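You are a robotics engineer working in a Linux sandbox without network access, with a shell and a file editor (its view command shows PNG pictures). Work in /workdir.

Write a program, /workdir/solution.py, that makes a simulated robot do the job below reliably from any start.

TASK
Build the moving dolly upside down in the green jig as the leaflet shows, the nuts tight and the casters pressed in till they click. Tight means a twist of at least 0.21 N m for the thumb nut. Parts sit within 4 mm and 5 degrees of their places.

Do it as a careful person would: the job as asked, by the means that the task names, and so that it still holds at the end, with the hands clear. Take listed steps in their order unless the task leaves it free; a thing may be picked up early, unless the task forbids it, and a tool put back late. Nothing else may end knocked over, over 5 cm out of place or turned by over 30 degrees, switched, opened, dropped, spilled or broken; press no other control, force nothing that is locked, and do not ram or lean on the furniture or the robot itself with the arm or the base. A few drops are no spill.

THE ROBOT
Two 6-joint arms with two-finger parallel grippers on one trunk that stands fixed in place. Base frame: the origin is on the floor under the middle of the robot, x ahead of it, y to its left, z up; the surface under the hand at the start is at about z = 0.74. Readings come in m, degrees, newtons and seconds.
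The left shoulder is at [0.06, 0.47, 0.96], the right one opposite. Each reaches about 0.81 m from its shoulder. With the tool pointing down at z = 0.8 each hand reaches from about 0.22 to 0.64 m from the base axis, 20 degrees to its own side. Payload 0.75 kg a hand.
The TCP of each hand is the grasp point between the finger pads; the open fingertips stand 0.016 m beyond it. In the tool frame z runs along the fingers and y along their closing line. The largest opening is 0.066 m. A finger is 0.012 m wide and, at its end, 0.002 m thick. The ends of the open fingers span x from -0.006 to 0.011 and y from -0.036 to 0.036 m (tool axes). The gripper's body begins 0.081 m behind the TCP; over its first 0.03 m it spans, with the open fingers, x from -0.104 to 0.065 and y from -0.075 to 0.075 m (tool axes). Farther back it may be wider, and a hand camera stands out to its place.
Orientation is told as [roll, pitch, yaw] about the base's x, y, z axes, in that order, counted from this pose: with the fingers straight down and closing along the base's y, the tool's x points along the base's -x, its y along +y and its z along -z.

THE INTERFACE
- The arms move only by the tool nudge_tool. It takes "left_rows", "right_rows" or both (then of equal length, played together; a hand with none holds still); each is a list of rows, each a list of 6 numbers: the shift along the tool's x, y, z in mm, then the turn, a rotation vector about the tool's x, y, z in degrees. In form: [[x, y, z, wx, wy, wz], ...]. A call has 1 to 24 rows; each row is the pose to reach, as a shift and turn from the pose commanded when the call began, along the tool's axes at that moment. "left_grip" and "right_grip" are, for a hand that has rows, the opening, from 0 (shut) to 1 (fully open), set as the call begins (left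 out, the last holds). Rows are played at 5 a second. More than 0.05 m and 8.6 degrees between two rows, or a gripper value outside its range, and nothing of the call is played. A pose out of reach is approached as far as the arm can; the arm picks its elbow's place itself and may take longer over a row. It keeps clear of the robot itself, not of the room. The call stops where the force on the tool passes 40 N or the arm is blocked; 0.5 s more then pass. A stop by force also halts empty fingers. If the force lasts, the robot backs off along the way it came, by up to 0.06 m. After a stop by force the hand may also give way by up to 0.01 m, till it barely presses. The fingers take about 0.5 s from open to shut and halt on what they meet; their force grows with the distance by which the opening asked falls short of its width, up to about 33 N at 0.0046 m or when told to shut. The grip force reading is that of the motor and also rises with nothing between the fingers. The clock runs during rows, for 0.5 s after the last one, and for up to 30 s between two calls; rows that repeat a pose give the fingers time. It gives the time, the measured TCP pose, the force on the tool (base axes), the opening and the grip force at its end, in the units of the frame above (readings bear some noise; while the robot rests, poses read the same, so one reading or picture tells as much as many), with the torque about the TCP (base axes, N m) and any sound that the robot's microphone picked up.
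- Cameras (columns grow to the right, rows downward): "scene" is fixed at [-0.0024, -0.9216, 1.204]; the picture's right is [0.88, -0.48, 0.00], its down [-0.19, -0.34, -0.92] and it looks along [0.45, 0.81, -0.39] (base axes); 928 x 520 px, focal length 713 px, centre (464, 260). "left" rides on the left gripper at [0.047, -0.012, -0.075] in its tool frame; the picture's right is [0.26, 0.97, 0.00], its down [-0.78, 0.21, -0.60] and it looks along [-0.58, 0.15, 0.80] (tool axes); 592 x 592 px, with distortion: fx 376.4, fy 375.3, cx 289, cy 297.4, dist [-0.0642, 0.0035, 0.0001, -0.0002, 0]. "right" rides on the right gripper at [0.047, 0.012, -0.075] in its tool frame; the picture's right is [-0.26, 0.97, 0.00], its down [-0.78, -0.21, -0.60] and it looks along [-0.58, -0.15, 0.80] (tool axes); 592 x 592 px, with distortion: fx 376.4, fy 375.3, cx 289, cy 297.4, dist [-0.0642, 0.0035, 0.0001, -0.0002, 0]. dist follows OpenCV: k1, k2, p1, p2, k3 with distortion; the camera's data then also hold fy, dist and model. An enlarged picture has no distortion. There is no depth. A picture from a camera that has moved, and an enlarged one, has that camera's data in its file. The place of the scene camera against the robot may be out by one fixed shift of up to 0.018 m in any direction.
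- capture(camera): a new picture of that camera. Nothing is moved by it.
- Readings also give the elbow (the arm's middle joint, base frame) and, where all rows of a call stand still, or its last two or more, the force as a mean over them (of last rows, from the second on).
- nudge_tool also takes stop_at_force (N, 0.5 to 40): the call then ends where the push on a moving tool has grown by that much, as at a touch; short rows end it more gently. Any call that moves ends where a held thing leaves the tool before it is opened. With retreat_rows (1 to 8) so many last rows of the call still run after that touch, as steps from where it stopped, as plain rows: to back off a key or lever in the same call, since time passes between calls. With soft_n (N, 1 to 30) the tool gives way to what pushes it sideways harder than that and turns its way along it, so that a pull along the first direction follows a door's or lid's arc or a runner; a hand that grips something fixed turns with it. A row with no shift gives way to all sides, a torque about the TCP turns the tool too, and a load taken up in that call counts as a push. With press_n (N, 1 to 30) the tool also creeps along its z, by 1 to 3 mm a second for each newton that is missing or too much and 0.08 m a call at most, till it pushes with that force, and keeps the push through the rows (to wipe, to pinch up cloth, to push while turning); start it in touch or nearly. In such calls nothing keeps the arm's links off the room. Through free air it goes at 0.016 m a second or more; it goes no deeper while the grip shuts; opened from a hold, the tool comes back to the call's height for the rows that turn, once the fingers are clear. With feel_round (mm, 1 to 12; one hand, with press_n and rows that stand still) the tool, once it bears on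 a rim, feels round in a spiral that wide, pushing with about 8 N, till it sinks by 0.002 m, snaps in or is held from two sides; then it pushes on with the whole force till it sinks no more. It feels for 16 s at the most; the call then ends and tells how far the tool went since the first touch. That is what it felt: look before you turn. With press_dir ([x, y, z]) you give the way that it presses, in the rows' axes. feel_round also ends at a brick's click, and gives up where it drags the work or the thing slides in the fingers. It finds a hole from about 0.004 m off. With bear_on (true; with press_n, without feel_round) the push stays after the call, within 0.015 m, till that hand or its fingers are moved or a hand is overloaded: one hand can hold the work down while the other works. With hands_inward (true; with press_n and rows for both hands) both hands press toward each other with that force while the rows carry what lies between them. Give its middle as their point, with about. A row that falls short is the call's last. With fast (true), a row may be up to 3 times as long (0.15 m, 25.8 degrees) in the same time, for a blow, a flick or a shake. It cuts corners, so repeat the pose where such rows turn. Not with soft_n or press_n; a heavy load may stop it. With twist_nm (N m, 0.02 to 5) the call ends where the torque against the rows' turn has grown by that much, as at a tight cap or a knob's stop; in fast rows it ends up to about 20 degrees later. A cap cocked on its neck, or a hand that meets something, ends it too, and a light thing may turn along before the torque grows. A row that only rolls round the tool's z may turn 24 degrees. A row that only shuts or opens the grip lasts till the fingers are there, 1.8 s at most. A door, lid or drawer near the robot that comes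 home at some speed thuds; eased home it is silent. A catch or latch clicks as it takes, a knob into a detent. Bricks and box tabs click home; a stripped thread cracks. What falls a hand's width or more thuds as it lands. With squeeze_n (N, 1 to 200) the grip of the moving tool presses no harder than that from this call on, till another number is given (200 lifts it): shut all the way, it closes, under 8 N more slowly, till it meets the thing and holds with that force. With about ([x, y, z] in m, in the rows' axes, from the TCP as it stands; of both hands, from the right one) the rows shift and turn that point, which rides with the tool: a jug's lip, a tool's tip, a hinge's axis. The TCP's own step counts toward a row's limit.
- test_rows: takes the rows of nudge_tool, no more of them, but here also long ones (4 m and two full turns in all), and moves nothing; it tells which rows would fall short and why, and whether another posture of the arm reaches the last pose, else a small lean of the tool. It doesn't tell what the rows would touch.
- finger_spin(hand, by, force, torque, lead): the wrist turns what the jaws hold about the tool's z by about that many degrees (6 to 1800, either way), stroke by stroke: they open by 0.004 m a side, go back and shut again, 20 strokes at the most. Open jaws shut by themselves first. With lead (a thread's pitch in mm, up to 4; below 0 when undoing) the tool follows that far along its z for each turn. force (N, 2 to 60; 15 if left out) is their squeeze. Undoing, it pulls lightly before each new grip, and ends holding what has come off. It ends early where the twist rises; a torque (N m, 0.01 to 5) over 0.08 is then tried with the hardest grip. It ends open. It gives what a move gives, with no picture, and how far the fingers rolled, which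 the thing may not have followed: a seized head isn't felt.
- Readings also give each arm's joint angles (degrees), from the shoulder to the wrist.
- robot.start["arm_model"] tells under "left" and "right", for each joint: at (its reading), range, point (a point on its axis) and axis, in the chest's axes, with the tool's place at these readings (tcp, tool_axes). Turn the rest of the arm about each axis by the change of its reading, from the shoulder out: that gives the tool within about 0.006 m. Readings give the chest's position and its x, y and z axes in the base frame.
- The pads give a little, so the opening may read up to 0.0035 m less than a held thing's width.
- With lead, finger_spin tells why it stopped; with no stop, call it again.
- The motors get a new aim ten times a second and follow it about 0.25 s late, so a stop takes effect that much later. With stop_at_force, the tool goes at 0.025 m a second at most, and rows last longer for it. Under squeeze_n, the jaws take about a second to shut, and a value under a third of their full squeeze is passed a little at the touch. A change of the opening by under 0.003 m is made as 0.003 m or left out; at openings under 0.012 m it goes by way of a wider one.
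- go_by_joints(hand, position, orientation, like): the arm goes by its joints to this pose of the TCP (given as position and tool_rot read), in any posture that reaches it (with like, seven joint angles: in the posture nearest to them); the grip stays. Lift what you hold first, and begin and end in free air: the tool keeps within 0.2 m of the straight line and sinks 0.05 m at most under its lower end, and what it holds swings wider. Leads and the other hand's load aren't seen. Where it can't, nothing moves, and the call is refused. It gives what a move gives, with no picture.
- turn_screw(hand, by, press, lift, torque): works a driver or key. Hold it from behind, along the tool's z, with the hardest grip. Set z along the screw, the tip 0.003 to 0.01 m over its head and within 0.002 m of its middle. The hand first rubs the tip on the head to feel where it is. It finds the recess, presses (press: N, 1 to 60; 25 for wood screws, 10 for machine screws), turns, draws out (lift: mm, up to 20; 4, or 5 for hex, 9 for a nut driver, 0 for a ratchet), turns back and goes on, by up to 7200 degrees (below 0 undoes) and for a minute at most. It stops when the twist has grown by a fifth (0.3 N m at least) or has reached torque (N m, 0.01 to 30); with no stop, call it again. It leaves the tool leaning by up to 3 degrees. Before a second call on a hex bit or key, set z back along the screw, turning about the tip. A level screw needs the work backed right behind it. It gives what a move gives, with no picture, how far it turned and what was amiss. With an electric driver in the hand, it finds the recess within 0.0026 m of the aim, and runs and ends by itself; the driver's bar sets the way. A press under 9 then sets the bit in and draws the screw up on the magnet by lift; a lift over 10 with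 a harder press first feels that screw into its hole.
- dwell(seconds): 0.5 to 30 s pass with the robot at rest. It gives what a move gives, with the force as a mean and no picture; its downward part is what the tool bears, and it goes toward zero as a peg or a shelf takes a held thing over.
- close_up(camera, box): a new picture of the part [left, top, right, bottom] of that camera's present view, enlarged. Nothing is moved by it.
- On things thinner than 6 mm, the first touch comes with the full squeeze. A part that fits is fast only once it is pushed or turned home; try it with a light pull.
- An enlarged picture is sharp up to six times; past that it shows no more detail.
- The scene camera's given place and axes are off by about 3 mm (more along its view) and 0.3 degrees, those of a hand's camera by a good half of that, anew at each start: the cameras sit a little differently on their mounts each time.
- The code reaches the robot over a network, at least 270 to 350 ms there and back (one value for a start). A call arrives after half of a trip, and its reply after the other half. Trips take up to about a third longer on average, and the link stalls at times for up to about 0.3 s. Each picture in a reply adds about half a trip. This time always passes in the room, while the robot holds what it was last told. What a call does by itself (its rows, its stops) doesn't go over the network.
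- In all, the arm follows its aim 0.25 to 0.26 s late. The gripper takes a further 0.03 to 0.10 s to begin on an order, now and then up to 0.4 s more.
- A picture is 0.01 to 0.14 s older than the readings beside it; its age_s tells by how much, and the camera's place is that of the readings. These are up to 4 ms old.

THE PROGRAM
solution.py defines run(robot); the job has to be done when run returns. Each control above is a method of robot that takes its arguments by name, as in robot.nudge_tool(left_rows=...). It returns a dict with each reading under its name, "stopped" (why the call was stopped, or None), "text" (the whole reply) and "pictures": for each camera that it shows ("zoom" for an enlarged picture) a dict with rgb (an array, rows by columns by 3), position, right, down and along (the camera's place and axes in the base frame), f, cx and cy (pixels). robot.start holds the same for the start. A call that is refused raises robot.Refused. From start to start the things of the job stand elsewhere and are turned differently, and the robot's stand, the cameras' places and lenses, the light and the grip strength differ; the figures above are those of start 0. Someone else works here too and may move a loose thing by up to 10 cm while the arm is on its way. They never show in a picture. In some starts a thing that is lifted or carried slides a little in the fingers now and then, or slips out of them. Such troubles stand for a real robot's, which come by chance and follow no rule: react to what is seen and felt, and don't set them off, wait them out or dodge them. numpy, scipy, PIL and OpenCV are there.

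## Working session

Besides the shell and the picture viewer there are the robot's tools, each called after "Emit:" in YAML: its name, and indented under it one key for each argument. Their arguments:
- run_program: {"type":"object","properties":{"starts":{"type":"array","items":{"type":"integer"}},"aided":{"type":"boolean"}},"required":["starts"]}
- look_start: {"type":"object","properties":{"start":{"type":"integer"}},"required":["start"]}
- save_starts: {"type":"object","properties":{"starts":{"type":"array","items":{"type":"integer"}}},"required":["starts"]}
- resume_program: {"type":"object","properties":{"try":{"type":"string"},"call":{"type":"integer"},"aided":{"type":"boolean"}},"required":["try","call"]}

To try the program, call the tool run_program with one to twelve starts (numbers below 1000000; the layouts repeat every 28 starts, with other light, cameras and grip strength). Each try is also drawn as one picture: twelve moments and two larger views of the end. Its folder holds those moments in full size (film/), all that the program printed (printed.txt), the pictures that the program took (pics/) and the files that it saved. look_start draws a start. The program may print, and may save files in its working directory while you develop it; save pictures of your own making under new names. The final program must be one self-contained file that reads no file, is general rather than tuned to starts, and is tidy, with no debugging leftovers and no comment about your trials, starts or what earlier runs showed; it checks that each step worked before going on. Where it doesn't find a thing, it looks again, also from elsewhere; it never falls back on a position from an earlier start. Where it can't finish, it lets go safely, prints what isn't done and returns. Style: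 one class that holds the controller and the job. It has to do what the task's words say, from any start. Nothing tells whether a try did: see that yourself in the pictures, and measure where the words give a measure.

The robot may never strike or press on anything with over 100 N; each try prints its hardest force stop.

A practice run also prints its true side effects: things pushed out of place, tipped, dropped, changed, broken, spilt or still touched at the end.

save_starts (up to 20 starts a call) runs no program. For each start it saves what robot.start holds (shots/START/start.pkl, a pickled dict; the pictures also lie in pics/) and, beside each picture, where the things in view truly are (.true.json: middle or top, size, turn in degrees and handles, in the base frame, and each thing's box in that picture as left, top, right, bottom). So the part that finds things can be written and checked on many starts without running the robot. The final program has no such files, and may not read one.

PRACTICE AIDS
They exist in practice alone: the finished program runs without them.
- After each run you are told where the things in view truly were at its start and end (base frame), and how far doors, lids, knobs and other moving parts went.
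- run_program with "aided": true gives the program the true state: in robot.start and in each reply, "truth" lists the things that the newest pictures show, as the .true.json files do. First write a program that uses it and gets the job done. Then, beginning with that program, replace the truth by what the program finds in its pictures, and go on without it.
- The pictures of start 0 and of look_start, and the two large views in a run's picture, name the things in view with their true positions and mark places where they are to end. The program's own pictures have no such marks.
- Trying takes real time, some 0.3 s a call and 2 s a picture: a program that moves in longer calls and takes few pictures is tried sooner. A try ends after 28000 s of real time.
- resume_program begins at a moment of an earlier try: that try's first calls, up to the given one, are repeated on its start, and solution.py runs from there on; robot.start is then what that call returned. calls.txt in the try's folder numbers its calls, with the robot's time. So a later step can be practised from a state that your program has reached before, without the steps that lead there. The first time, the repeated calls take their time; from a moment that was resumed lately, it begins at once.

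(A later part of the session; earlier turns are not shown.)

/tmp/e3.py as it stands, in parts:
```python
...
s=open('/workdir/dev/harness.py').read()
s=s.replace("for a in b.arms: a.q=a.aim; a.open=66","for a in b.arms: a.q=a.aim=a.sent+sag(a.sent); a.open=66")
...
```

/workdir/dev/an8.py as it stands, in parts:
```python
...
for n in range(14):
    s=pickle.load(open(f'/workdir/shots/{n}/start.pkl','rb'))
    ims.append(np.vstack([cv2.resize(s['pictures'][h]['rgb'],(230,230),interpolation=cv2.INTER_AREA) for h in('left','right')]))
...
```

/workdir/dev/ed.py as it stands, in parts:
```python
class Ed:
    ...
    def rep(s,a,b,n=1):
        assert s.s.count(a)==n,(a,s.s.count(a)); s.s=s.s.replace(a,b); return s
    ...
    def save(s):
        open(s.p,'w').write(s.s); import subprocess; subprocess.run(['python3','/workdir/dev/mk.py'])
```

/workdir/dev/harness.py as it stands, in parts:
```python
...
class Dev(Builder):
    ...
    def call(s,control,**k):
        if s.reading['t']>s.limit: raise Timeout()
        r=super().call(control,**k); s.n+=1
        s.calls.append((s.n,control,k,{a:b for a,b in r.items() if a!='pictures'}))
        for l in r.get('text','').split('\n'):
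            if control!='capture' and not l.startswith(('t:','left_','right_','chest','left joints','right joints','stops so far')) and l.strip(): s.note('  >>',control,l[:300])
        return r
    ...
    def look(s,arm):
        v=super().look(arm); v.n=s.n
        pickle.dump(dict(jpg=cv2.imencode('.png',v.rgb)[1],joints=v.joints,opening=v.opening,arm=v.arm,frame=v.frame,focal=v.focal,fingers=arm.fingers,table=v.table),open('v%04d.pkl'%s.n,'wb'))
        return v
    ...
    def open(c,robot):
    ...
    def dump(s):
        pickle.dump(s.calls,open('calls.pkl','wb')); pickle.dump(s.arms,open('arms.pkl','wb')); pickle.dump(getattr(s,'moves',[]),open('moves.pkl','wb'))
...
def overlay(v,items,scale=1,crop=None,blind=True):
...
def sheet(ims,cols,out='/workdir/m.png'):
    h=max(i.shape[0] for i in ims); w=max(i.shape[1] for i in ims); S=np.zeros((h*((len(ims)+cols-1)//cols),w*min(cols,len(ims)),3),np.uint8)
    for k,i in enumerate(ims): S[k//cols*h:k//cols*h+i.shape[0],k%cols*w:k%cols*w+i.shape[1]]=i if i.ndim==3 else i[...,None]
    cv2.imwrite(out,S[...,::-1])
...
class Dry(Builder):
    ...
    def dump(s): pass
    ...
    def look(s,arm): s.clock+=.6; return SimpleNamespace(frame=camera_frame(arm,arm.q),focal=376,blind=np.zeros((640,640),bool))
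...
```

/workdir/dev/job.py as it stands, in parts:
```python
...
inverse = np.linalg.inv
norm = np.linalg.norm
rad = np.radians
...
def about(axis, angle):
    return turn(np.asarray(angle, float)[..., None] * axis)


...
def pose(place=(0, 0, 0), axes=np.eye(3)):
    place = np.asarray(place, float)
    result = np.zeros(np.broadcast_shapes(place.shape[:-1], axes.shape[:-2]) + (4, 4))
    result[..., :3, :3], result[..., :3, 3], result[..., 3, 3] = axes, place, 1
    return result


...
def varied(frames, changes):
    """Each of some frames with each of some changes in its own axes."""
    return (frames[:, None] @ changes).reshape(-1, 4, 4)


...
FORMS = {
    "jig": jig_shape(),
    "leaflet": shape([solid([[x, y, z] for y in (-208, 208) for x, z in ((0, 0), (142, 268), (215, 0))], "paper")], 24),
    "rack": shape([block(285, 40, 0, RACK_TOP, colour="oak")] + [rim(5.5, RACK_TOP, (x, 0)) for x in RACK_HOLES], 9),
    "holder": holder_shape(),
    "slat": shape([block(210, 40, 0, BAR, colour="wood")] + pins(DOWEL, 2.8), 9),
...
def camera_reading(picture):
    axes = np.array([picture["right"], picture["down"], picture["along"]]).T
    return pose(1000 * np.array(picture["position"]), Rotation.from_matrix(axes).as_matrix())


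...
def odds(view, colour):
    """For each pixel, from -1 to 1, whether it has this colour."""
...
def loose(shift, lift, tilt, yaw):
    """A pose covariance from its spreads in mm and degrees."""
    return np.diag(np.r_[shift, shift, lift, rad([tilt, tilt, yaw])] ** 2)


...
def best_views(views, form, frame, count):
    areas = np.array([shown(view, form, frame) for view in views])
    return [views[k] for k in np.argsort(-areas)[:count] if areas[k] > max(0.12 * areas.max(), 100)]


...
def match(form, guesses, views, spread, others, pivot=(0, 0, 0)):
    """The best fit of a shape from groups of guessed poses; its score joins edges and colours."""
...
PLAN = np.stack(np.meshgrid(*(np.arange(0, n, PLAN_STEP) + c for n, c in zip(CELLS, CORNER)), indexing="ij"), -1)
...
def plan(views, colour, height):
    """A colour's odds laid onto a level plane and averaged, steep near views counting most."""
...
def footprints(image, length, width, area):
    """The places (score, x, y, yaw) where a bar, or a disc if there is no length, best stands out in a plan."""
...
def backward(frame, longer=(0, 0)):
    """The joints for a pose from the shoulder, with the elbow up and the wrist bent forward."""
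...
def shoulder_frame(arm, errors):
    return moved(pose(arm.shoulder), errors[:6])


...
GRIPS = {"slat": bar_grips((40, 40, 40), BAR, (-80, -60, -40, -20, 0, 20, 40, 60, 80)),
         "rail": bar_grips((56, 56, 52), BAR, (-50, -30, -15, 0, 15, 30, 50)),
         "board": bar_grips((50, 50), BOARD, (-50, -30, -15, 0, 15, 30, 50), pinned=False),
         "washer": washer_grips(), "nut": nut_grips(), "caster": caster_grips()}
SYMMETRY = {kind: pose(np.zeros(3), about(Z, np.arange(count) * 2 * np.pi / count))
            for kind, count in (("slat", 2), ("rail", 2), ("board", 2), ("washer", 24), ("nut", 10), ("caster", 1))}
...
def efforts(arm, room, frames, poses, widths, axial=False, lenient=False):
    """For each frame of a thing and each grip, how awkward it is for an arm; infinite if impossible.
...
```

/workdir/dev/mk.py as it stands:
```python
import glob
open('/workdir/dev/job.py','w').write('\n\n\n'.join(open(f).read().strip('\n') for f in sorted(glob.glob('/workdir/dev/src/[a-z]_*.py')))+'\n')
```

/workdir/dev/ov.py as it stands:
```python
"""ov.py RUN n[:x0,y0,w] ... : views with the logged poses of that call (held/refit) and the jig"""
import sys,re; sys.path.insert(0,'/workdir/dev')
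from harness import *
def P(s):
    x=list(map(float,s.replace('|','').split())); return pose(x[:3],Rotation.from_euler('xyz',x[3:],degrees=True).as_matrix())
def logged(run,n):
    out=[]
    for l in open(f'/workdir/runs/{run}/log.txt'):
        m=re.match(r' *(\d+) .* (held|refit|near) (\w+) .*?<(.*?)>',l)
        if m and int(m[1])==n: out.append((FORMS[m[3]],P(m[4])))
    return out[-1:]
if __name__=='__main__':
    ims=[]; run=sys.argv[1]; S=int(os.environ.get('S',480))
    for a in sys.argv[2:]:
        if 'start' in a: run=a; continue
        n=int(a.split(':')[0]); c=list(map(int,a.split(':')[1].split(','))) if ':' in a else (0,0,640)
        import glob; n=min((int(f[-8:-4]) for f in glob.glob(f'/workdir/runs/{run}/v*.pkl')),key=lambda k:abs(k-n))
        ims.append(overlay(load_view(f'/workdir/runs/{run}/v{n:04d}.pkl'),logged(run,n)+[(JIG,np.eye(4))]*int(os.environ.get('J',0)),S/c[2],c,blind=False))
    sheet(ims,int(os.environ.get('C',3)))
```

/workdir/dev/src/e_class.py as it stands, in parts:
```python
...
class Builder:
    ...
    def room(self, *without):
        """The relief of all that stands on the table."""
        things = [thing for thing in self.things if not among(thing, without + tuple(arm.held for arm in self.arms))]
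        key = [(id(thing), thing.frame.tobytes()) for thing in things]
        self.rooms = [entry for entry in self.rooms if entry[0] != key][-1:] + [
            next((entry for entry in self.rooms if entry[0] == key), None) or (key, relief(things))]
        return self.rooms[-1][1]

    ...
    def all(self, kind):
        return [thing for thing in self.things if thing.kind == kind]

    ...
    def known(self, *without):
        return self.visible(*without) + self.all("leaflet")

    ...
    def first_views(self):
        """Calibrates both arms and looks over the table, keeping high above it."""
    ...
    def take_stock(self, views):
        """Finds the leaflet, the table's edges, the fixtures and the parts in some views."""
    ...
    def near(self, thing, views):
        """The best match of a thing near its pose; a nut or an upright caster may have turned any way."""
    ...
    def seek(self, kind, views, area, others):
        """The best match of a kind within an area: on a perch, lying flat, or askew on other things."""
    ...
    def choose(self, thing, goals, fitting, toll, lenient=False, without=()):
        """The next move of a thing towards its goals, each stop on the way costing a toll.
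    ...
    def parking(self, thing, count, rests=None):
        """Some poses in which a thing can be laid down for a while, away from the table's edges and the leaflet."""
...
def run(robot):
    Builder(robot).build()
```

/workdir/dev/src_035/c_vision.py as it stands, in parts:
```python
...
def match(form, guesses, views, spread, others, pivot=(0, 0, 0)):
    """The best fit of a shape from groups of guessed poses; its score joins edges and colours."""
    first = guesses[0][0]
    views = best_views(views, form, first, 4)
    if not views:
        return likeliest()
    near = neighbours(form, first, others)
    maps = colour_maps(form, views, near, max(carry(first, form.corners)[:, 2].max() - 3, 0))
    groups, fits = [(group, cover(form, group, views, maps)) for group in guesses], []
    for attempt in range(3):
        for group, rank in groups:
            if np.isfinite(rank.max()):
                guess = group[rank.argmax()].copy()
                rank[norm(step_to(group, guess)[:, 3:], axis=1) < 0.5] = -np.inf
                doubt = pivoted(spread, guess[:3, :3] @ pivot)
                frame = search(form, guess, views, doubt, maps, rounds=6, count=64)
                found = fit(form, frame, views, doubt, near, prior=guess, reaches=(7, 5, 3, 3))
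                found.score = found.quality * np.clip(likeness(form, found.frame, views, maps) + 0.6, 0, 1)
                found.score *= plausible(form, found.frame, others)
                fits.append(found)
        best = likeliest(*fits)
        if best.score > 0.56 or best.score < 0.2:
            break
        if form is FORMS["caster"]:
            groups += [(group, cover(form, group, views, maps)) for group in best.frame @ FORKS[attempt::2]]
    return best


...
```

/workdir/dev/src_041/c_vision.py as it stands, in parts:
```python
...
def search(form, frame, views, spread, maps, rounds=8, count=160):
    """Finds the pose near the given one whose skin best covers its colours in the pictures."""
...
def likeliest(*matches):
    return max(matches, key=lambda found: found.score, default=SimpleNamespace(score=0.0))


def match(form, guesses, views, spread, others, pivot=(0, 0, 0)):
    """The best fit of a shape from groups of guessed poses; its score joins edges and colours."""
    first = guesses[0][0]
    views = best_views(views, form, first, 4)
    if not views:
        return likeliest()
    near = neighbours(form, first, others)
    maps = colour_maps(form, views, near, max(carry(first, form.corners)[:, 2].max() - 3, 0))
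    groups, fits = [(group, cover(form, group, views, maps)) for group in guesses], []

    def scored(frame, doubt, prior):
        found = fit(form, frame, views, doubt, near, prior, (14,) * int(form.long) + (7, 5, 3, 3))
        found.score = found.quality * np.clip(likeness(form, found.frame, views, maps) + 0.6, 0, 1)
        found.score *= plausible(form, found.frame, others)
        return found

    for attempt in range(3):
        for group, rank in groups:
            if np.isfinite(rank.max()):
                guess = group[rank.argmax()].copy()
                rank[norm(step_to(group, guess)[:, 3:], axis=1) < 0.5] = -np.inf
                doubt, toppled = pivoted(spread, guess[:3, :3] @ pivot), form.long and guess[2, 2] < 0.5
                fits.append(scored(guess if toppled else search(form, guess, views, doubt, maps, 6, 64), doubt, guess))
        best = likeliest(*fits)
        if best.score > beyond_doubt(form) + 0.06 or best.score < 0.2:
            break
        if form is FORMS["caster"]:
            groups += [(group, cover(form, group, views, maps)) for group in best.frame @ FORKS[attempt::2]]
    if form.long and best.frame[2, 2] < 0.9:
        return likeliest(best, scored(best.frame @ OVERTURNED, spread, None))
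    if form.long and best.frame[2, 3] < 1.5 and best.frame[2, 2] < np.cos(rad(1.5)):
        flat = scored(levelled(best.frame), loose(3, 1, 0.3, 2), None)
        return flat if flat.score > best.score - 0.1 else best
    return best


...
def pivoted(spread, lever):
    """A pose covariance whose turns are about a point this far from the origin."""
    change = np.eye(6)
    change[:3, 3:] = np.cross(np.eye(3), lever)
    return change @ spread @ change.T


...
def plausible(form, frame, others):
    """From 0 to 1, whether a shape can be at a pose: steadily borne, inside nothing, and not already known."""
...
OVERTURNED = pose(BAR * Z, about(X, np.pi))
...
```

```bash
cd /workdir; cat runs/042_start61/pics/006_right.json; echo; sed -n 80,200p dev/harness.py; cat dev/t5.py | head -40; cat dev/t8.py
```

```text
{"position": [0.2592, -0.0747, 1.0948], "right": [-0.6768, 0.6923, -0.2506], "down": [0.3981, 0.6304, 0.6665], "along": [0.6193, 0.3513, -0.7022], "f": 376.4, "cx": 289.0, "cy": 297.4, "fy": 375.3, "dist": [-0.0642, 0.0035, 0.0001, -0.0002, 0], "model": "radial", "age_s": 0.052}
def sheet(ims,cols,out='/workdir/m.png'):
    h=max(i.shape[0] for i in ims); w=max(i.shape[1] for i in ims); S=np.zeros((h*((len(ims)+cols-1)//cols),w*min(cols,len(ims)),3),np.uint8)
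    for k,i in enumerate(ims): S[k//cols*h:k//cols*h+i.shape[0],k%cols*w:k%cols*w+i.shape[1]]=i if i.ndim==3 else i[...,None]
    cv2.imwrite(out,S[...,::-1])
def sharp(form,frame,v,others=(),sig=1.0):
    o=outline(v,form,frame,others,2.5); off,w=nearby_edges(v,o,4)
    return np.array([(w*np.exp(-off**2/2/sig**2)).max(1,initial=0).sum(),len(off)])
def tune(make,par,views,frames,keys,spread,steps=(1,.5,.25),others=None,priors=None):
    par=dict(par); others=others or [()]*len(views); priors=priors or list(frames)
    for st in steps:
        form=make(**par); frames=[fit(form,T,[v],spread,o,prior=P,reaches=(5,3),slack=0).frame for v,T,o,P in zip(views,frames,others,priors)]
        for k in keys:
            def sc(x):
                form=make(**{**par,k:x}); s=sum(sharp(form,T,v,o,max(1,st*1.5)) for v,T,o in zip(views,frames,others)); return s[0]/s[1]**.7
            xs=par[k]+st*np.array([0,-1,1,-2,2]); S=[sc(x) for x in xs]; par[k]=round(float(xs[np.argmax(S)]),2)
        print(par,round(max(S),3),flush=True)
    return par,frames
def tune2(make,par,groups,keys,spread,reaches=(8,6,4,3,3),slack=.5):
    """groups: list of [frame, prior, views, others]; make returns list of parts"""
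    par=dict(par); P=len(keys)
    def pts(par): return np.vstack([p.corners if p.planes is not None else p.edges[:,:3] for p in make(**par)])
    for reach in reaches:
        form=shape(make(**par),10); C=pts(par); dC=np.stack([(pts({**par,k:par[k]+.01})-C)/.01 for k in keys],-1)
        E=form.edges; ia=norm(E[:,None,:3]-C,axis=2).argmin(1); ib=norm(E[:,None,3:6]-C,axis=2).argmin(1)
        H=np.eye(P)*1.0; g=np.zeros(P); Q=[]
        for G in groups:
            f=fit(form,G[0],G[2],spread,G[3],prior=G[1],reaches=(reach,),slack=slack); G[0]=T=f.frame; Q.append(f.quality)
            n=P+6+2*len(G[2]); h=np.zeros((n,n)); b=np.zeros(n); h[P:P+6,P:P+6]=4*inverse(spread); b[P:P+6]=h[P:P+6,P:P+6]@step_to(G[1],T)
            for k,v in enumerate(G[2]):
                h[P+6+2*k:P+8+2*k,P+6+2*k:P+8+2*k]=np.eye(2)*4/(slack*v.focal/norm(v.frame[:3,3]-T[:3,3])+1e-3)**2
                o=outline(v,form,T,G[3],2.5)
                if len(o.points)<5: continue
                off,w=nearby_edges(v,o,reach+2); w=w*np.exp(-.5*(off/(reach/2.2))**2); W=w.sum(1); r=(w*off).sum(1)/(W+1e-9); W=W/(W+.15)
                run=E[:,3:6]-E[:,:3]; s=np.clip(((o.points[:,None]-E[:,:3])*run).sum(2)/(run*run).sum(1),0,1); e=norm(E[:,:3]+s[...,None]*run-o.points[:,None],axis=2).argmin(1); s=s[np.arange(len(e)),e][:,None,None]
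                wd=carry(T,o.points); rate=((project(v,wd+.01*np.eye(3)[:,None])-o.pixels)*o.across).sum(2).T*100
                J=np.zeros((len(e),n)); J[:,:P]=np.einsum('ni,nip->np',rate@T[:3,:3],(1-s)*dC[ia[e]]+s*dC[ib[e]]); J[:,P:P+6]=np.c_[rate,np.cross(wd-T[:3,3],rate)]; J[:,P+6+2*k:P+8+2*k]=o.across
                h+=J.T@(J*W[:,None]); b+=J.T@(W*r)
            S=h[:P,P:]@inverse(h[P:,P:]); H+=h[:P,:P]-S@h[P:,:P]; g+=b[:P]-S@b[P:]
        d=np.linalg.solve(H,g)*1.3
        for k,x in zip(keys,d): par[k]=round(float(par[k]+x),2)
    print({k:par[k] for k in keys},'q',np.round(Q,2),flush=True)
    return par
def run_views(run):
    arms={x.name:x for x in pickle.load(open(f'/workdir/runs/{run}/arms.pkl','rb'))}
    import glob
    return [load_view(f,arms[pickle.load(open(f,'rb'))['arm']]) for f in sorted(glob.glob(f'/workdir/runs/{run}/v*.pkl'))]
def truth(n,off=(445,-77,740)):
    import json,glob
    seen={}
    for f in glob.glob(f'/workdir/shots/{n%28}/pics/*.true.json'):
        for t in json.load(open(f))['things']: seen[tuple(t['centre'])]=SimpleNamespace(name=t['name'],p=np.array(t['centre'])*1000-off,yaw=t['yaw'],tilt=t['tilt'])
    return list(seen.values())
def near_views(V,p,dmax=330,r=0):
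    return [v for v in V if norm(v.frame[:3,3]-p)<dmax and (p-v.frame[:3,3])@v.frame[:3,2]>30 and (np.abs(project(v,p)-320)<290+r).all() and (r or not lookup(v.blind,project(v,p)))]
def crop(v,p,size,items,px=280,blind=False):
    w=size*v.focal/((p-v.frame[:3,3])@v.frame[:3,2]); c=project(v,p); w=max(int(w),8); return overlay(v,items,px/w,(c[0]-w/2,c[1]-w/2,w),blind)
class Dry(Builder):
    """planning-only dry run from a checkpoint"""
    loud=True
    @classmethod
    def at(c,t):
        import glob
        f=min(glob.glob('/workdir/ck/*.pkl'),key=lambda f:abs(float(os.path.basename(f).split('_')[0])-t))
        b=c.__new__(c); vars(b).update(pickle.load(open(f,'rb'))); b.rooms=[]; b.waiting=(); b.clock=0; b.reading={'right_gripper_force':0,'left_gripper_force':0,'t':0}
        for a in b.arms: a.q=a.aim=a.sent+sag(a.sent); a.open=66
        for t in b.things:
            if t.kind in FORMS: t.form=FORMS[t.kind]
            t.setbacks=getattr(t,'setbacks',0)
        b.withdraw=lambda arm:None
        if not b.all('pedestal'): b.add('pedestal', pose(b.right.shoulder + b.right.errors[:3]), shape([block(220, 2000, -300, -35)], 200))
        return b
    def note(s,*w):
        if s.loud and w[0] not in('follow','closed','over','held','press','bring','tap','measured'): print('  %.0f c%.0f'%(s.clock,time.process_time()),*map(fmt,w))
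    def mark(s,l): s.note('MARK',l)
    def dump(s): pass
    def joints(s,arm): return arm.q
    def opening(s,arm): return arm.width if arm.held else arm.open
    def anchor(s,arm): pass
    def play(s,arm,path,*a,**k): arm.aim=path[-1]; return super().play(arm,path,*a,**k)
    def send(s,arm,commands,grip=None,**k):
        arm.q=arm.aim; s.clock+=0.2*len(commands)+1
        if grip is not None: arm.open=grip
        return {'stopped':None,'text':'snap','right_ft_force':[0],'left_ft_force':[0]}
    def look(s,arm): s.clock+=.6; return SimpleNamespace(frame=camera_frame(arm,arm.q),focal=376,blind=np.zeros((640,640),bool))
    def refit(s,thing,views,spread,reaches=0): return SimpleNamespace(frame=thing.frame,quality=.8,count=100)
    def offset(s,*a): return np.eye(4)
    def relocate(s,thing): thing.score=.8
    def check_hold(s,arm): arm.held.frame=s.tool(arm)@arm.inside; arm.held.score=.7; return s.look(arm)
    def near(s,t,views): return SimpleNamespace(frame=t.frame,score=.8)
    def confirm(s,arm,thing,seat): thing.frame=seat
    def locate(s,kind,last=None): return SimpleNamespace(frame=pose([94.5-60*3*(len(s.all(kind))%2),-414.4,16.5]) if kind=='washer' else pose([150,-150,FORMS[kind].corners[:,2].max()]),score=.8)
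    def nut_on(s,arm,nut,stud): return np.r_[stud[:2],nut.frame[2,3]],nut.frame[2,3]
    def tighten(s,*a): return True
    def stroke(s,arm,centre,*a,**k): r=super().stroke(arm,centre,*a,**k); r['stopped']=centre[2]<60.6; return r
import sys; sys.path.insert(0,'dev')
from harness import *
import glob,re
from ov import P
def views(run,n=28):
    arms={x.name:x for x in pickle.load(open(f'/workdir/runs/{run}/arms.pkl','rb'))}
    return [load_view(f,arms[pickle.load(open(f,'rb'))['arm']]) for f in sorted(glob.glob(f'/workdir/runs/{run}/v*.pkl'))[:n]]
def surveyed(run):
    out=[]
    for l in open(f'runs/{run}/log.txt'):
        m=re.match(r' *\d+ +[\d.]+ c\d+ (board|rack|rail|slat|holder|caster|nut|washer) <(.*?)> ([\d.]+)',l)
        if m: out.append(SimpleNamespace(kind=m[1],form=FORMS[m[1]],frame=P(m[2]),score=float(m[3])))
    return out
if __name__=='__main__':
  for run in sorted(glob.glob('runs/03[24]_*')):
    run=run[5:]
    if not os.path.exists(f'runs/{run}/arms.pkl'): continue
    V=views(run); T=surveyed(run); out=[]
    if run.endswith('24'):
        for t in T:
            if t.kind=='rack': t.frame=pose([4,-320,0])
            if t.kind=='slat': t.frame=pose([168,2,0],about(Z,np.pi/2))
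    for kind in ('slat','rack','holder'):
        t=[t for t in T if t.kind==kind][0]; top=t.form.points[t.form.normals[:,2]>.9]; C=[]
        for v in best_views(V,t.form,t.frame,4):
            px=project(v,carry(t.frame,top*[.95,.7,1])); px=px[(np.abs(px-320)<318).all(1)&~lookup(v.blind,px)]
            C.append(np.median(np.log(lookup(v.rgb,px)+6.)-v.table,0))
        C=np.array(C); out.append('%s g %.2f..%.2f r-b %.2f..%.2f'%(kind,C[:,1].min(),C[:,1].max(),(C[:,0]-C[:,2]).min(),(C[:,0]-C[:,2]).max()))
    print(run[9:].rjust(2),' | '.join(out))
import sys; sys.path.insert(0,'dev')
from t5 import *
import resource
class Off(Dry):
    near=Builder.near; refit=Builder.refit
    def note(s,*w): s.out.append(w)
for run in sys.argv[1:]:
    if os.path.exists(f'runs/{run}/arms.pkl'): V=views(run)
    else: V=[load_view(f) for f in sorted(glob.glob(f'runs/{run}/v*.pkl'))[:28]]
    b=Off.at(131.4); b.out=[]; b.things=[t for t in b.things if t.kind in('jig','neighbour','pedestal')]; t0=time.process_time()
    def mv(arm,view): view.backdrop=silhouette(view,[carry(t.frame,t.form.corners) for t in b.all('leaflet')],0)
    b.mount_view=mv; b.take_stock(V)
    print(run[9:],*['%s '%k[:4]+','.join('%.0f'%(100*t.score) for t in b.all(k)) for k in COUNTS],'cpu %.0f rss %d'%(time.process_time()-t0,resource.getrusage(0).ru_maxrss//1024))
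    for w in b.out:
        if w[0]=='seek': print('     ',*map(fmt,w))
    for t in b.things: t.form=None if t.kind in FORMS else t.form
    pickle.dump((b.things,b.table,b.area),open(f'runs/{run}/stock.pkl','wb'))
```

```bash
cd /workdir; cat > dev/rp.py <<'E'
"""replay of the first views of a clean run: rp.replay('042_start61') -> builder, views, remaining pictures"""
import sys; sys.path.insert(0,'/workdir/dev')
from harness import *
import glob,json
class Rep(Builder):
    loud=True
    def __init__(s,run):
        n=int(run.split('start')[1]); st=pickle.load(open(f'/workdir/shots/{n}/start.pkl','rb'))
        s.files=[f for f in sorted(glob.glob(f'/workdir/runs/{run}/pics/*.png'),key=lambda f:int(os.path.basename(f).split('_')[0])) if not os.path.basename(f).startswith('000')]
        s.q={}; super().__init__(SimpleNamespace(start=st)); s.k=0
    def note(s,*w):
        if s.loud and w[0] not in('jig','fingers'): print(*map(fmt,w))
    def joints(s,arm): return s.q[arm.name] if arm.name in s.q else super().joints(arm)
    def opening(s,arm): return 66
    def anchor(s,arm): pass
    def go(s,*a): pass
    def vantage(s,*a): pass
    def park(s,arm): pass
    def load(s,k):
        f=s.files[k]; p=json.load(open(f[:-3]+'json')); p['rgb']=cv2.imread(f)[...,::-1]; arm=s.left if 'left' in f else s.right
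        s.q[arm.name]=backward(inverse(pose(arm.base))@camera_reading(p)@inverse(arm.mount)); return arm,p
    def call(s,control,camera): arm,p=s.load(s.k); s.k+=1; assert arm.name==camera; return {'pictures':{camera:p}}
    def view(s,k):
        s.k=k; v=s.look(s.left if 'left' in s.files[k] else s.right); v.n=k; return v
if __name__=='__main__':
    b=Rep(sys.argv[1]); V=b.first_views(); b.take_stock(V); print(b.k,len(b.files))
    b.rooms=[]; b.robot=None
    for v in V: v.odds={}
    pickle.dump((vars(b),V),open(f'/workdir/runs/{sys.argv[1]}/rep.pkl','wb'))
def cached(run):
    d,V=pickle.load(open(f'/workdir/runs/{run}/rep.pkl','rb')); b=Rep.__new__(Rep); vars(b).update(d)
    for t in b.things:
        if t.kind in FORMS: t.form=FORMS[t.kind]
    for k,v in enumerate(V): v.n=k
    return b,V
E
python3 dev/rp.py 042_start61 & python3 dev/rp.py 042_start56 > /tmp/56.txt; wait; cat /tmp/56.txt
```

```text
leaflet <216.9 31.8 -0.1 | 0.3 1.1 0.2> 0.67
board <37.7 217.6 -0.6 | -0.1 0.0 -1.9> 0.75
board <23.0 299.3 -0.5 | 0.5 0.1 0.1> 0.71
rack <4.1 -320.5 0.1 | -0.3 0.0 -0.0> 0.75
rail <-40.1 -218.1 -0.7 | -0.0 0.1 3.8> 0.70
rail <-60.9 381.0 -0.3 | 0.2 0.0 3.1> 0.60
holder <3.6 -415.7 0.1 | -0.2 -0.1 0.0> 0.57
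caster <116.7 -362.8 16.4 | 92.6 0.3 -107.6> 0.69
caster <-149.3 -284.7 14.5 | 91.9 0.2 -48.4> 0.64
caster <241.5 -399.3 14.2 | 92.5 -1.7 -3.7> 0.63
caster <319.0 -249.5 15.6 | 92.2 -0.7 28.0> 0.61
nut <-119.8 -452.9 6.7 | 0.1 -0.2 0.9> 0.74
nut <171.6 -140.6 7.4 | -0.0 0.2 -13.7> 0.73
nut <-148.5 -373.8 6.9 | 0.3 -0.6 13.7> 0.73
nut <112.3 -211.4 7.4 | 0.6 -0.2 10.6> 0.72
washer <-9.7 -417.1 12.9 | 7.2 19.8 2.7> 0.77
washer <33.9 -415.7 16.0 | -0.4 -0.9 0.1> 0.75
washer <-85.9 -415.8 15.8 | -1.4 -0.3 0.3> 0.73
washer <76.6 -421.4 12.3 | 8.2 -18.0 0.2> 0.67
seek slat 0.42 <2.4 -325.8 33.1 | -163.7 0.2 0.1>
slat <2.4 -325.8 33.1 | -163.7 0.2 0.1> 0.42
30 110
leaflet <243.1 49.4 0.1 | 0.0 0.7 -3.1> 0.78
board <10.3 209.3 -0.3 | 0.1 -0.0 -2.1> 0.76
board <20.2 292.5 -0.5 | 0.3 -0.0 1.0> 0.74
rack <5.0 -321.2 -0.3 | -0.1 -0.2 0.0> 0.75
rail <-39.8 -228.8 -0.8 | -0.0 -0.1 0.0> 0.75
rail <41.7 441.2 -0.9 | 0.0 0.0 42.4> 0.63
slat <179.5 18.0 -0.2 | -0.0 -0.1 90.7> 0.68
holder <4.5 -416.7 -0.2 | -0.3 -0.2 0.1> 0.55
caster <156.0 -433.6 16.7 | 94.2 -1.8 164.0> 0.72
caster <126.8 -165.3 15.2 | 91.7 1.6 -15.5> 0.68
caster <-32.8 -153.1 24.1 | 5.9 52.3 115.9> 0.67
caster <-172.0 -294.4 23.6 | 87.3 23.2 -12.3> 0.45
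nut <-164.9 -88.9 7.3 | -0.1 -0.5 2.3> 0.76
nut <271.5 -269.3 7.1 | 0.0 0.2 -18.5> 0.75
nut <-177.5 -181.7 7.3 | -0.1 -0.6 -13.6> 0.74
nut <197.2 -283.4 7.2 | 0.2 -0.3 -14.5> 0.73
washer <-67.7 -418.1 11.8 | 7.5 19.6 2.8> 0.79
washer <94.7 -416.6 17.0 | -0.6 -1.7 -0.2> 0.77
washer <34.9 -416.3 16.8 | -0.4 -0.9 -0.1> 0.77
washer <-25.1 -416.5 16.1 | -0.4 -1.2 0.1> 0.76
30 111
```

```bash
cd /workdir; cat > /tmp/a.py <<'E'
import sys; sys.path.insert(0,'/workdir/dev')
from rp import *
b,V=cached('042_start61')
T=pose([181,24,0],about(Z,np.pi/2)); form=FORMS['slat']; L=b.all('leaflet')[0]
vs=best_views(V,form,T,4); ims=[]
for v in vs: ims.append(overlay(v,[(form,T),(L.form,L.frame)],.6,blind=False)); print(v.n,np.exp(v.table))
for v in vs: ims.append(cv2.resize(np.uint8(127+127*odds(v,'wood')),None,fx=.6,fy=.6))
p=plan(V,'wood',21); ims.append(np.uint8(127+127*np.clip(p,-1,1))[:,:384])
sheet(ims,4)
print([np.round(x,2) for x in footprints(p,210,40,b.area)[:10]])
others=[t for t in b.known() if t.kind!='slat']
f=match(form,[T[None]],V,loose(4,.7,.5,2),others); print(f.score,f.quality,fmt(f.frame))
E
python3 /tmp/a.py
```

```text
5 [166. 143. 132.]
9 [105.  89.  81.]
19 [121. 101.  92.]
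18 [143. 119. 108.]
[array([  0.89, 180.  ,  25.  ,   1.57]), array([   0.87,   42.  , -320.  ,    0.  ]), array([   0.82,  -39.  , -218.  ,    0.  ]), array([  0.8, -60. , 382. ,   0. ]), array([  0.8,  78. , 298. ,   0. ]), array([  0.79, -18.  , 220.  ,   0.  ]), array([  0.69, -57.  , 298.  ,   0.  ]), array([  0.69, 117.  , 214.  ,   0.  ]), array([   0.63,  -93.  , -320.  ,    0.  ]), array([  0.46, -48.  , 343.  ,   0.7 ])]
0.30809999466885546 0.30809999466885546 <197.6 24.4 -0.7 | 0.1 0.3 89.3>
```

View /workdir/m.png

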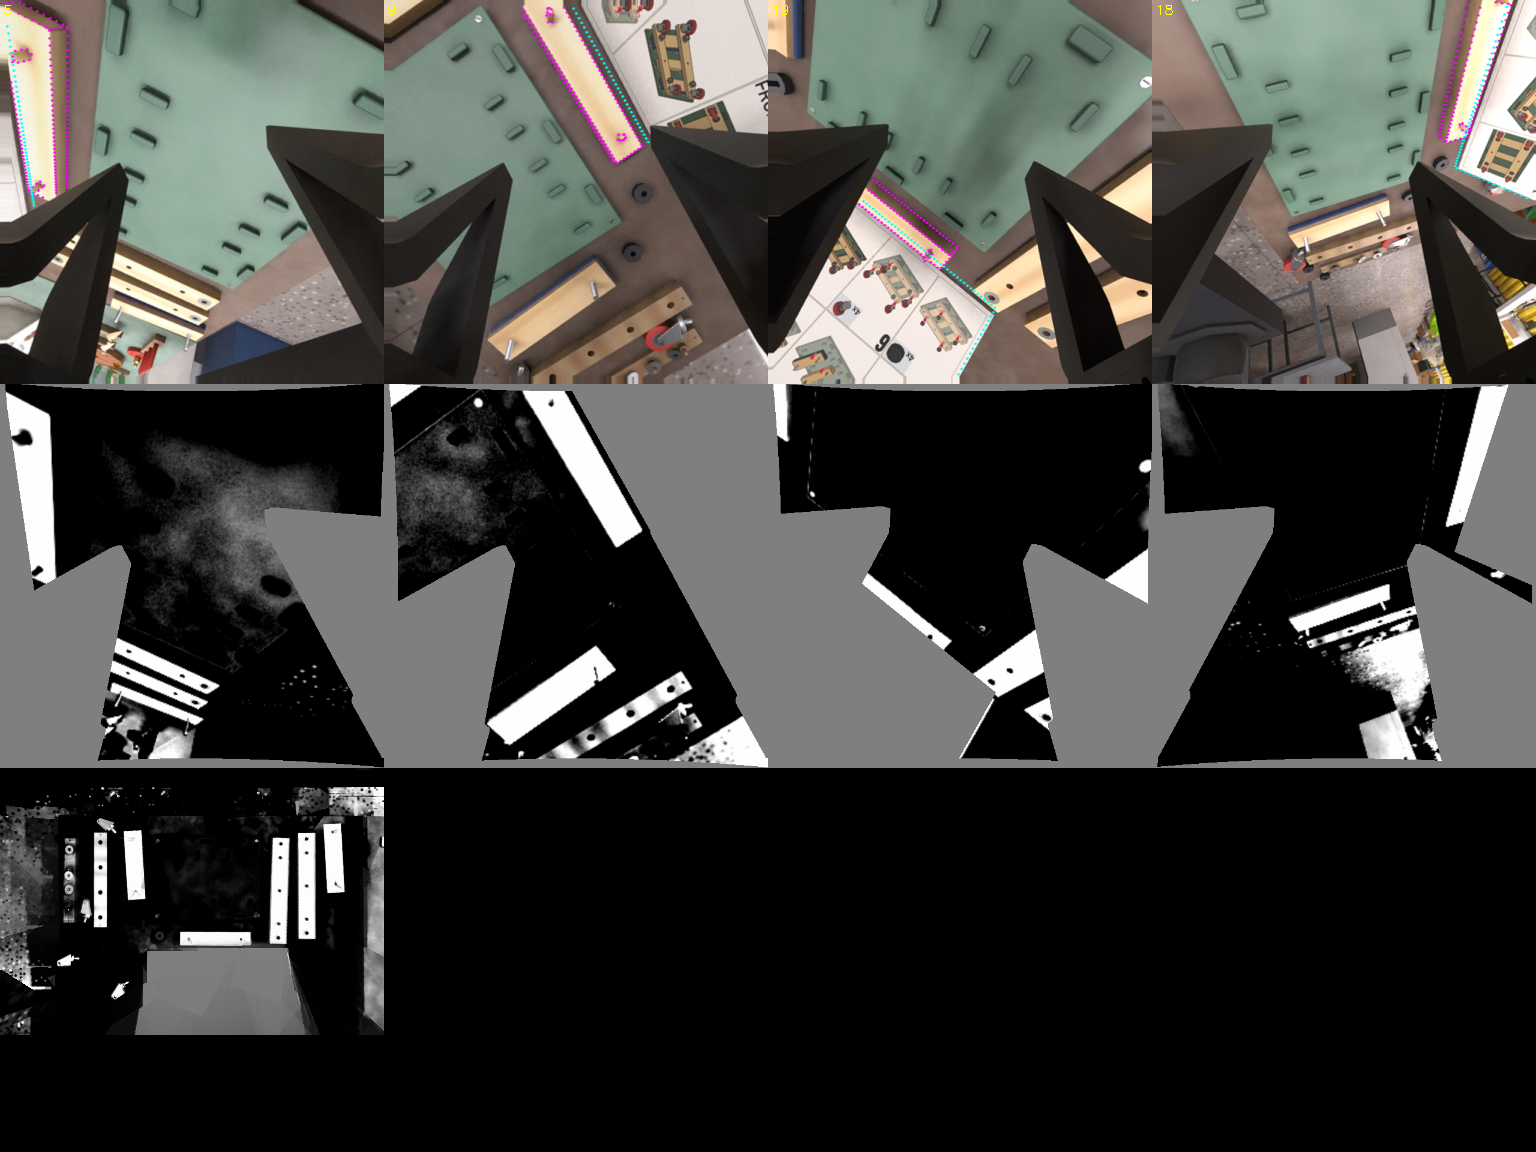

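```bash
cd /workdir; cat > /tmp/b.py <<'E'
import sys; sys.path.insert(0,'/workdir/dev')
from rp import *
b,V=cached('042_start56')
print([fmt(shoulder_frame(a,a.errors)) for a in b.arms])
for t,y in zip(b.all('rail'),(-100,100)): t.frame=t.home=pose([0,y,12])
t=b.all('slat')[0]; t.frame=t.home=pose([0,0,12])
A,B=b.all('board'); A.frame=A.home=pose([78,0,33],about(Z,np.pi/2)); B.frame=pose([-22,46,33],about(Z,rad(83)))
b.all('caster')[2].frame=pose([117,-320,20])
seat=pose([-78,0,33],about(Z,np.pi/2))
for len_ in (False,True): print(b.choose(B,seat[None],True,5,len_) is not None)
g=GRIPS['board']; room=b.room(B)
for arm in b.arms:
  for nm,f in (('at',B.frame),('seat',seat)):
    for l in (False,True):
      c=efforts(arm,room,varied(f[None],SYMMETRY['board']),g.poses,g.widths,False,l)+g.costs
      print(arm.name,nm,l,np.isfinite(c).sum(1),c.min(1))
P=b.parking(B,500); print(len(P),[fmt(p) for p in P if p[2,3]>5][:10])
ims=[overlay(b.view(k),[(B.form,B.frame)],.5,blind=False) for k in range(72,96,2)]
sheet(ims,4)
E
python3 /tmp/b.py
```

```text
['<-376.6 -393.0 220.5 | -0.1 0.4 -0.1>', '<-388.3 545.3 220.6 | -0.0 -0.0 -0.8>']
plans 0.03 0.03 False 0
True
plans 0.01 0.01 True 0
True
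right at False [287 265] [0.05 0.03]
right at True [332 313] [0.05 0.01]
right seat False [408 430] [0. 0.]
right seat True [443 471] [0. 0.]
left at False [184 181] [0.33 0.39]
left at True [233 229] [0.29 0.34]
left seat False [215 200] [0.23 0.3 ]
left seat True [238 216] [0.21 0.26]
362 ['<-3.0 44.2 33.2 | 0.0 0.0 90.0>', '<-34.1 -7.6 33.2 | 0.0 0.0 90.0>', '<-30.1 18.6 33.2 | 0.0 0.0 90.0>', '<-20.7 -14.8 33.2 | 0.0 0.0 90.0>', '<8.4 30.1 33.2 | 0.0 0.0 90.0>', '<6.9 -18.2 33.2 | 0.0 0.0 90.0>', '<-15.7 -43.5 33.2 | 0.0 0.0 90.0>', '<-7.0 23.1 33.2 | 0.0 0.0 90.0>', '<-28.6 38.8 33.2 | 0.0 0.0 90.0>', '<-20.5 40.6 33.2 | 0.0 0.0 90.0>']
```

View /workdir/m.png

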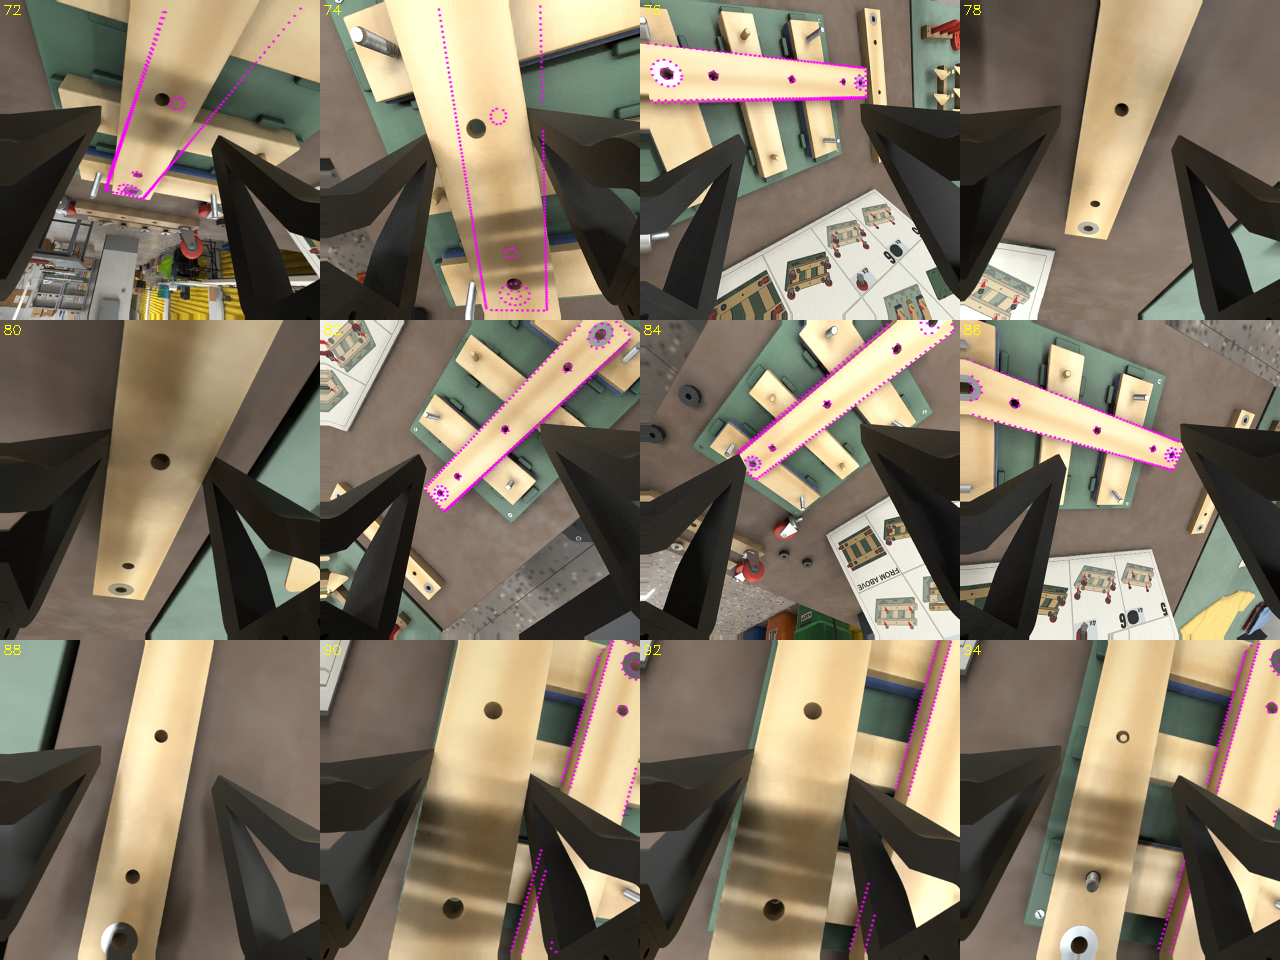

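```bash
cd /workdir; cat > /tmp/b.py <<'E'
import sys; sys.path.insert(0,'/workdir/dev')
from rp import *
b,V=cached('042_start56')
for t,y in zip(b.all('rail'),(-100,100)): t.frame=t.home=pose([0,y,12])
t=b.all('slat')[0]; t.frame=t.home=pose([0,0,12])
A,B=b.all('board'); A.frame=pose([-22,46,33],about(Z,rad(83)))
b.all('caster')[2].frame=pose([117,-320,20])
print([(k,os.path.basename(f)) for k,f in enumerate(b.files) if k>70])
ims=[overlay(b.view(k),[(A.form,A.frame)],.3,blind=False) for k in range(73,111)]
sheet(ims,8)
vs=[b.view(k) for k in (75,76,77)]
others=b.known(A)
for z in (40,60,80):
  A.frame=pose([-25,35,z],about(Z,rad(88))); f=b.near(A,vs)
area = b.area & (norm(PLAN - A.frame[:2,3], axis=2) < 130)
b.seek('board',vs,area,others)
E
python3 /tmp/b.py
```

```text
[(71, '247_left.png'), (72, '252_left.png'), (73, '256_right.png'), (74, '262_right.png'), (75, '271_right.png'), (76, '273_right.png'), (77, '275_right.png'), (78, '279_left.png'), (79, '285_left.png'), (80, '287_left.png'), (81, '292_left.png'), (82, '298_right.png'), (83, '300_right.png'), (84, '302_right.png'), (85, '306_right.png'), (86, '308_right.png'), (87, '310_right.png'), (88, '315_left.png'), (89, '321_left.png'), (90, '325_left.png'), (91, '330_left.png'), (92, '332_left.png'), (93, '334_left.png'), (94, '337_left.png'), (95, '339_left.png'), (96, '341_left.png'), (97, '344_right.png'), (98, '346_right.png'), (99, '350_right.png'), (100, '352_right.png'), (101, '354_right.png'), (102, '357_right.png'), (103, '359_right.png'), (104, '362_right.png'), (105, '365_right.png'), (106, '367_right.png'), (107, '369_right.png'), (108, '373_right.png'), (109, '375_right.png'), (110, '377_right.png')]
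near board 0.65 <-21.2 43.1 35.3 | -0.8 -0.7 82.9>
near board 0.30 <-21.2 39.6 39.8 | -1.0 -0.5 82.9>
near board 0.24 <-19.2 36.0 74.1 | 6.5 0.8 83.0>
seek board 0.78 <-21.4 45.2 51.9 | 178.9 -0.5 83.0>
```

View /workdir/m.png

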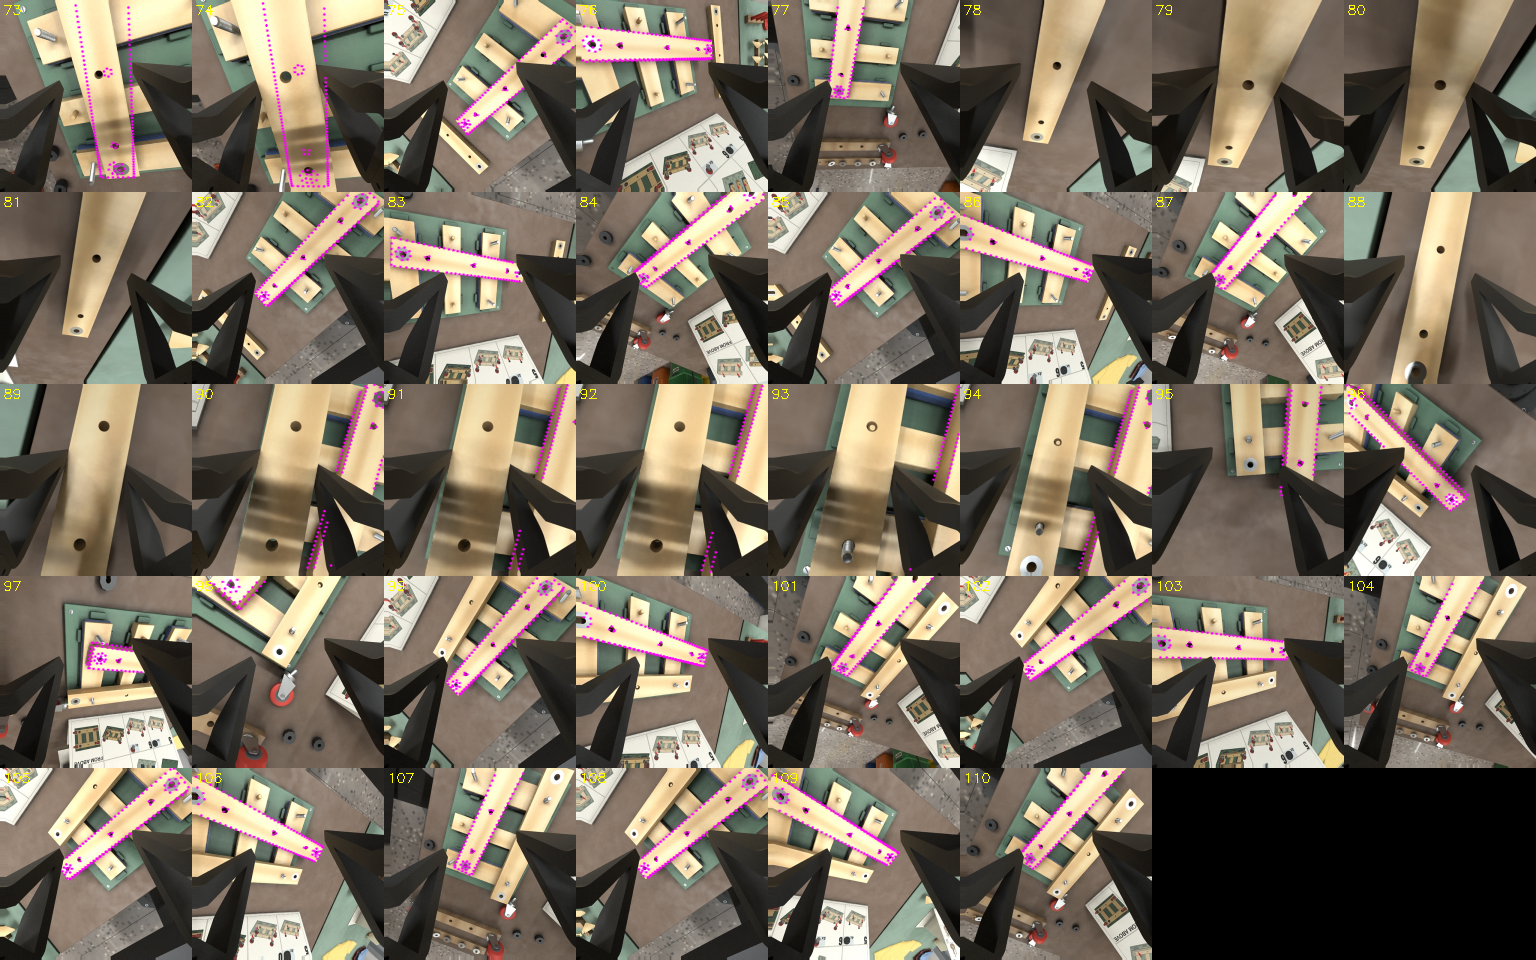

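```bash
cd /workdir/dev; cat > /tmp/e1.py <<'E'
from ed import Ed
Ed('c_vision.py').rep('''    """The best fit of a shape from groups of guessed poses; its score joins edges and colours."""
''','''    """The best fit of a shape from groups of guessed poses; its score joins edges and colours.

    A bar's plain underside fits any piece of wood, so it counts for less.
    """
''').rep('''        found.score *= plausible(form, found.frame, others)
        return found
''','''        found.score *= plausible(form, found.frame, others) * (0.6 if form.long and found.frame[2, 2] < -0.85 else 1)
        return found
''').rep('''                doubt, toppled = pivoted(spread, guess[:3, :3] @ pivot), form.long and guess[2, 2] < 0.5
                fits.append(scored(guess if toppled else search(form, guess, views, doubt, maps, 6, 64), doubt, guess))
''','''                doubt = pivoted(spread, guess[:3, :3] @ pivot)
                if form.long:
                    fits.append(scored(guess, doubt, guess))
                if not form.long or guess[2, 2] > 0.5:
                    fits.append(scored(search(form, guess, views, doubt, maps, 6, 64), doubt, guess))
''').rep('''    if form.long and best.frame[2, 2] < 0.9:
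        return likeliest(best, scored(best.frame @ OVERTURNED, spread, None))
''','''    if form.long and best.frame[2, 2] < 0.9:
        best = likeliest(best, scored(best.frame @ OVERTURNED, spread, None))
''').rep('''    if form.long and best.frame[2, 3] < 1.5 and best.frame[2, 2] < np.cos(rad(1.5)):
''','''    if form.long and best.frame[2, 3] < 1.5 and 0.9 < best.frame[2, 2] < np.cos(rad(1.5)):
''').save()
E
PYTHONPATH=. python3 /tmp/e1.py; cd ..; python3 dev/mk.py; python3 dev/rp.py 042_start61 | grep -v "nut\|washer\|caster" & python3 /tmp/b.py | tail -4; wait
```

```text
near board 0.65 <-21.2 43.1 35.3 | -0.8 -0.7 82.9>
near board 0.30 <-21.2 39.6 39.8 | -1.0 -0.5 82.9>
near board 0.24 <-19.2 36.0 74.1 | 6.5 0.8 83.0>
seek board 0.78 <-21.2 45.5 34.4 | -0.3 -0.3 83.0>
leaflet <216.9 31.8 -0.1 | 0.3 1.1 0.2> 0.67
board <37.7 217.6 -0.6 | -0.1 0.0 -1.9> 0.75
board <23.0 299.3 -0.5 | 0.5 0.1 0.1> 0.71
rack <4.1 -320.5 0.1 | -0.3 0.0 -0.0> 0.75
rail <-40.2 -218.1 -0.7 | -0.0 0.1 3.8> 0.70
rail <-61.0 381.0 -0.3 | 0.1 0.1 3.1> 0.61
slat <181.3 24.4 -0.0 | -0.3 -0.1 89.7> 0.67
holder <3.6 -415.7 0.1 | -0.2 -0.1 0.0> 0.57
30 110
```

Emit:
save_starts:
  starts: [53,57,59,60,63,64,65,66,67,70]

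```text
shots/53: start.pkl, pics/000_scene.true.json, pics/000_right.true.json, pics/000_left.true.json
shots/57: start.pkl, pics/000_scene.true.json, pics/000_right.true.json, pics/000_left.true.json
shots/59: start.pkl, pics/000_scene.true.json, pics/000_right.true.json, pics/000_left.true.json
shots/60: start.pkl, pics/000_scene.true.json, pics/000_right.true.json, pics/000_left.true.json
shots/63: start.pkl, pics/000_scene.true.json, pics/000_right.true.json, pics/000_left.true.json
shots/64: start.pkl, pics/000_scene.true.json, pics/000_right.true.json, pics/000_left.true.json
shots/65: start.pkl, pics/000_scene.true.json, pics/000_right.true.json, pics/000_left.true.json
shots/66: start.pkl, pics/000_scene.true.json, pics/000_right.true.json, pics/000_left.true.json
shots/67: start.pkl, pics/000_scene.true.json, pics/000_right.true.json, pics/000_left.true.json
shots/70: start.pkl, pics/000_scene.true.json, pics/000_right.true.json, pics/000_left.true.json
```

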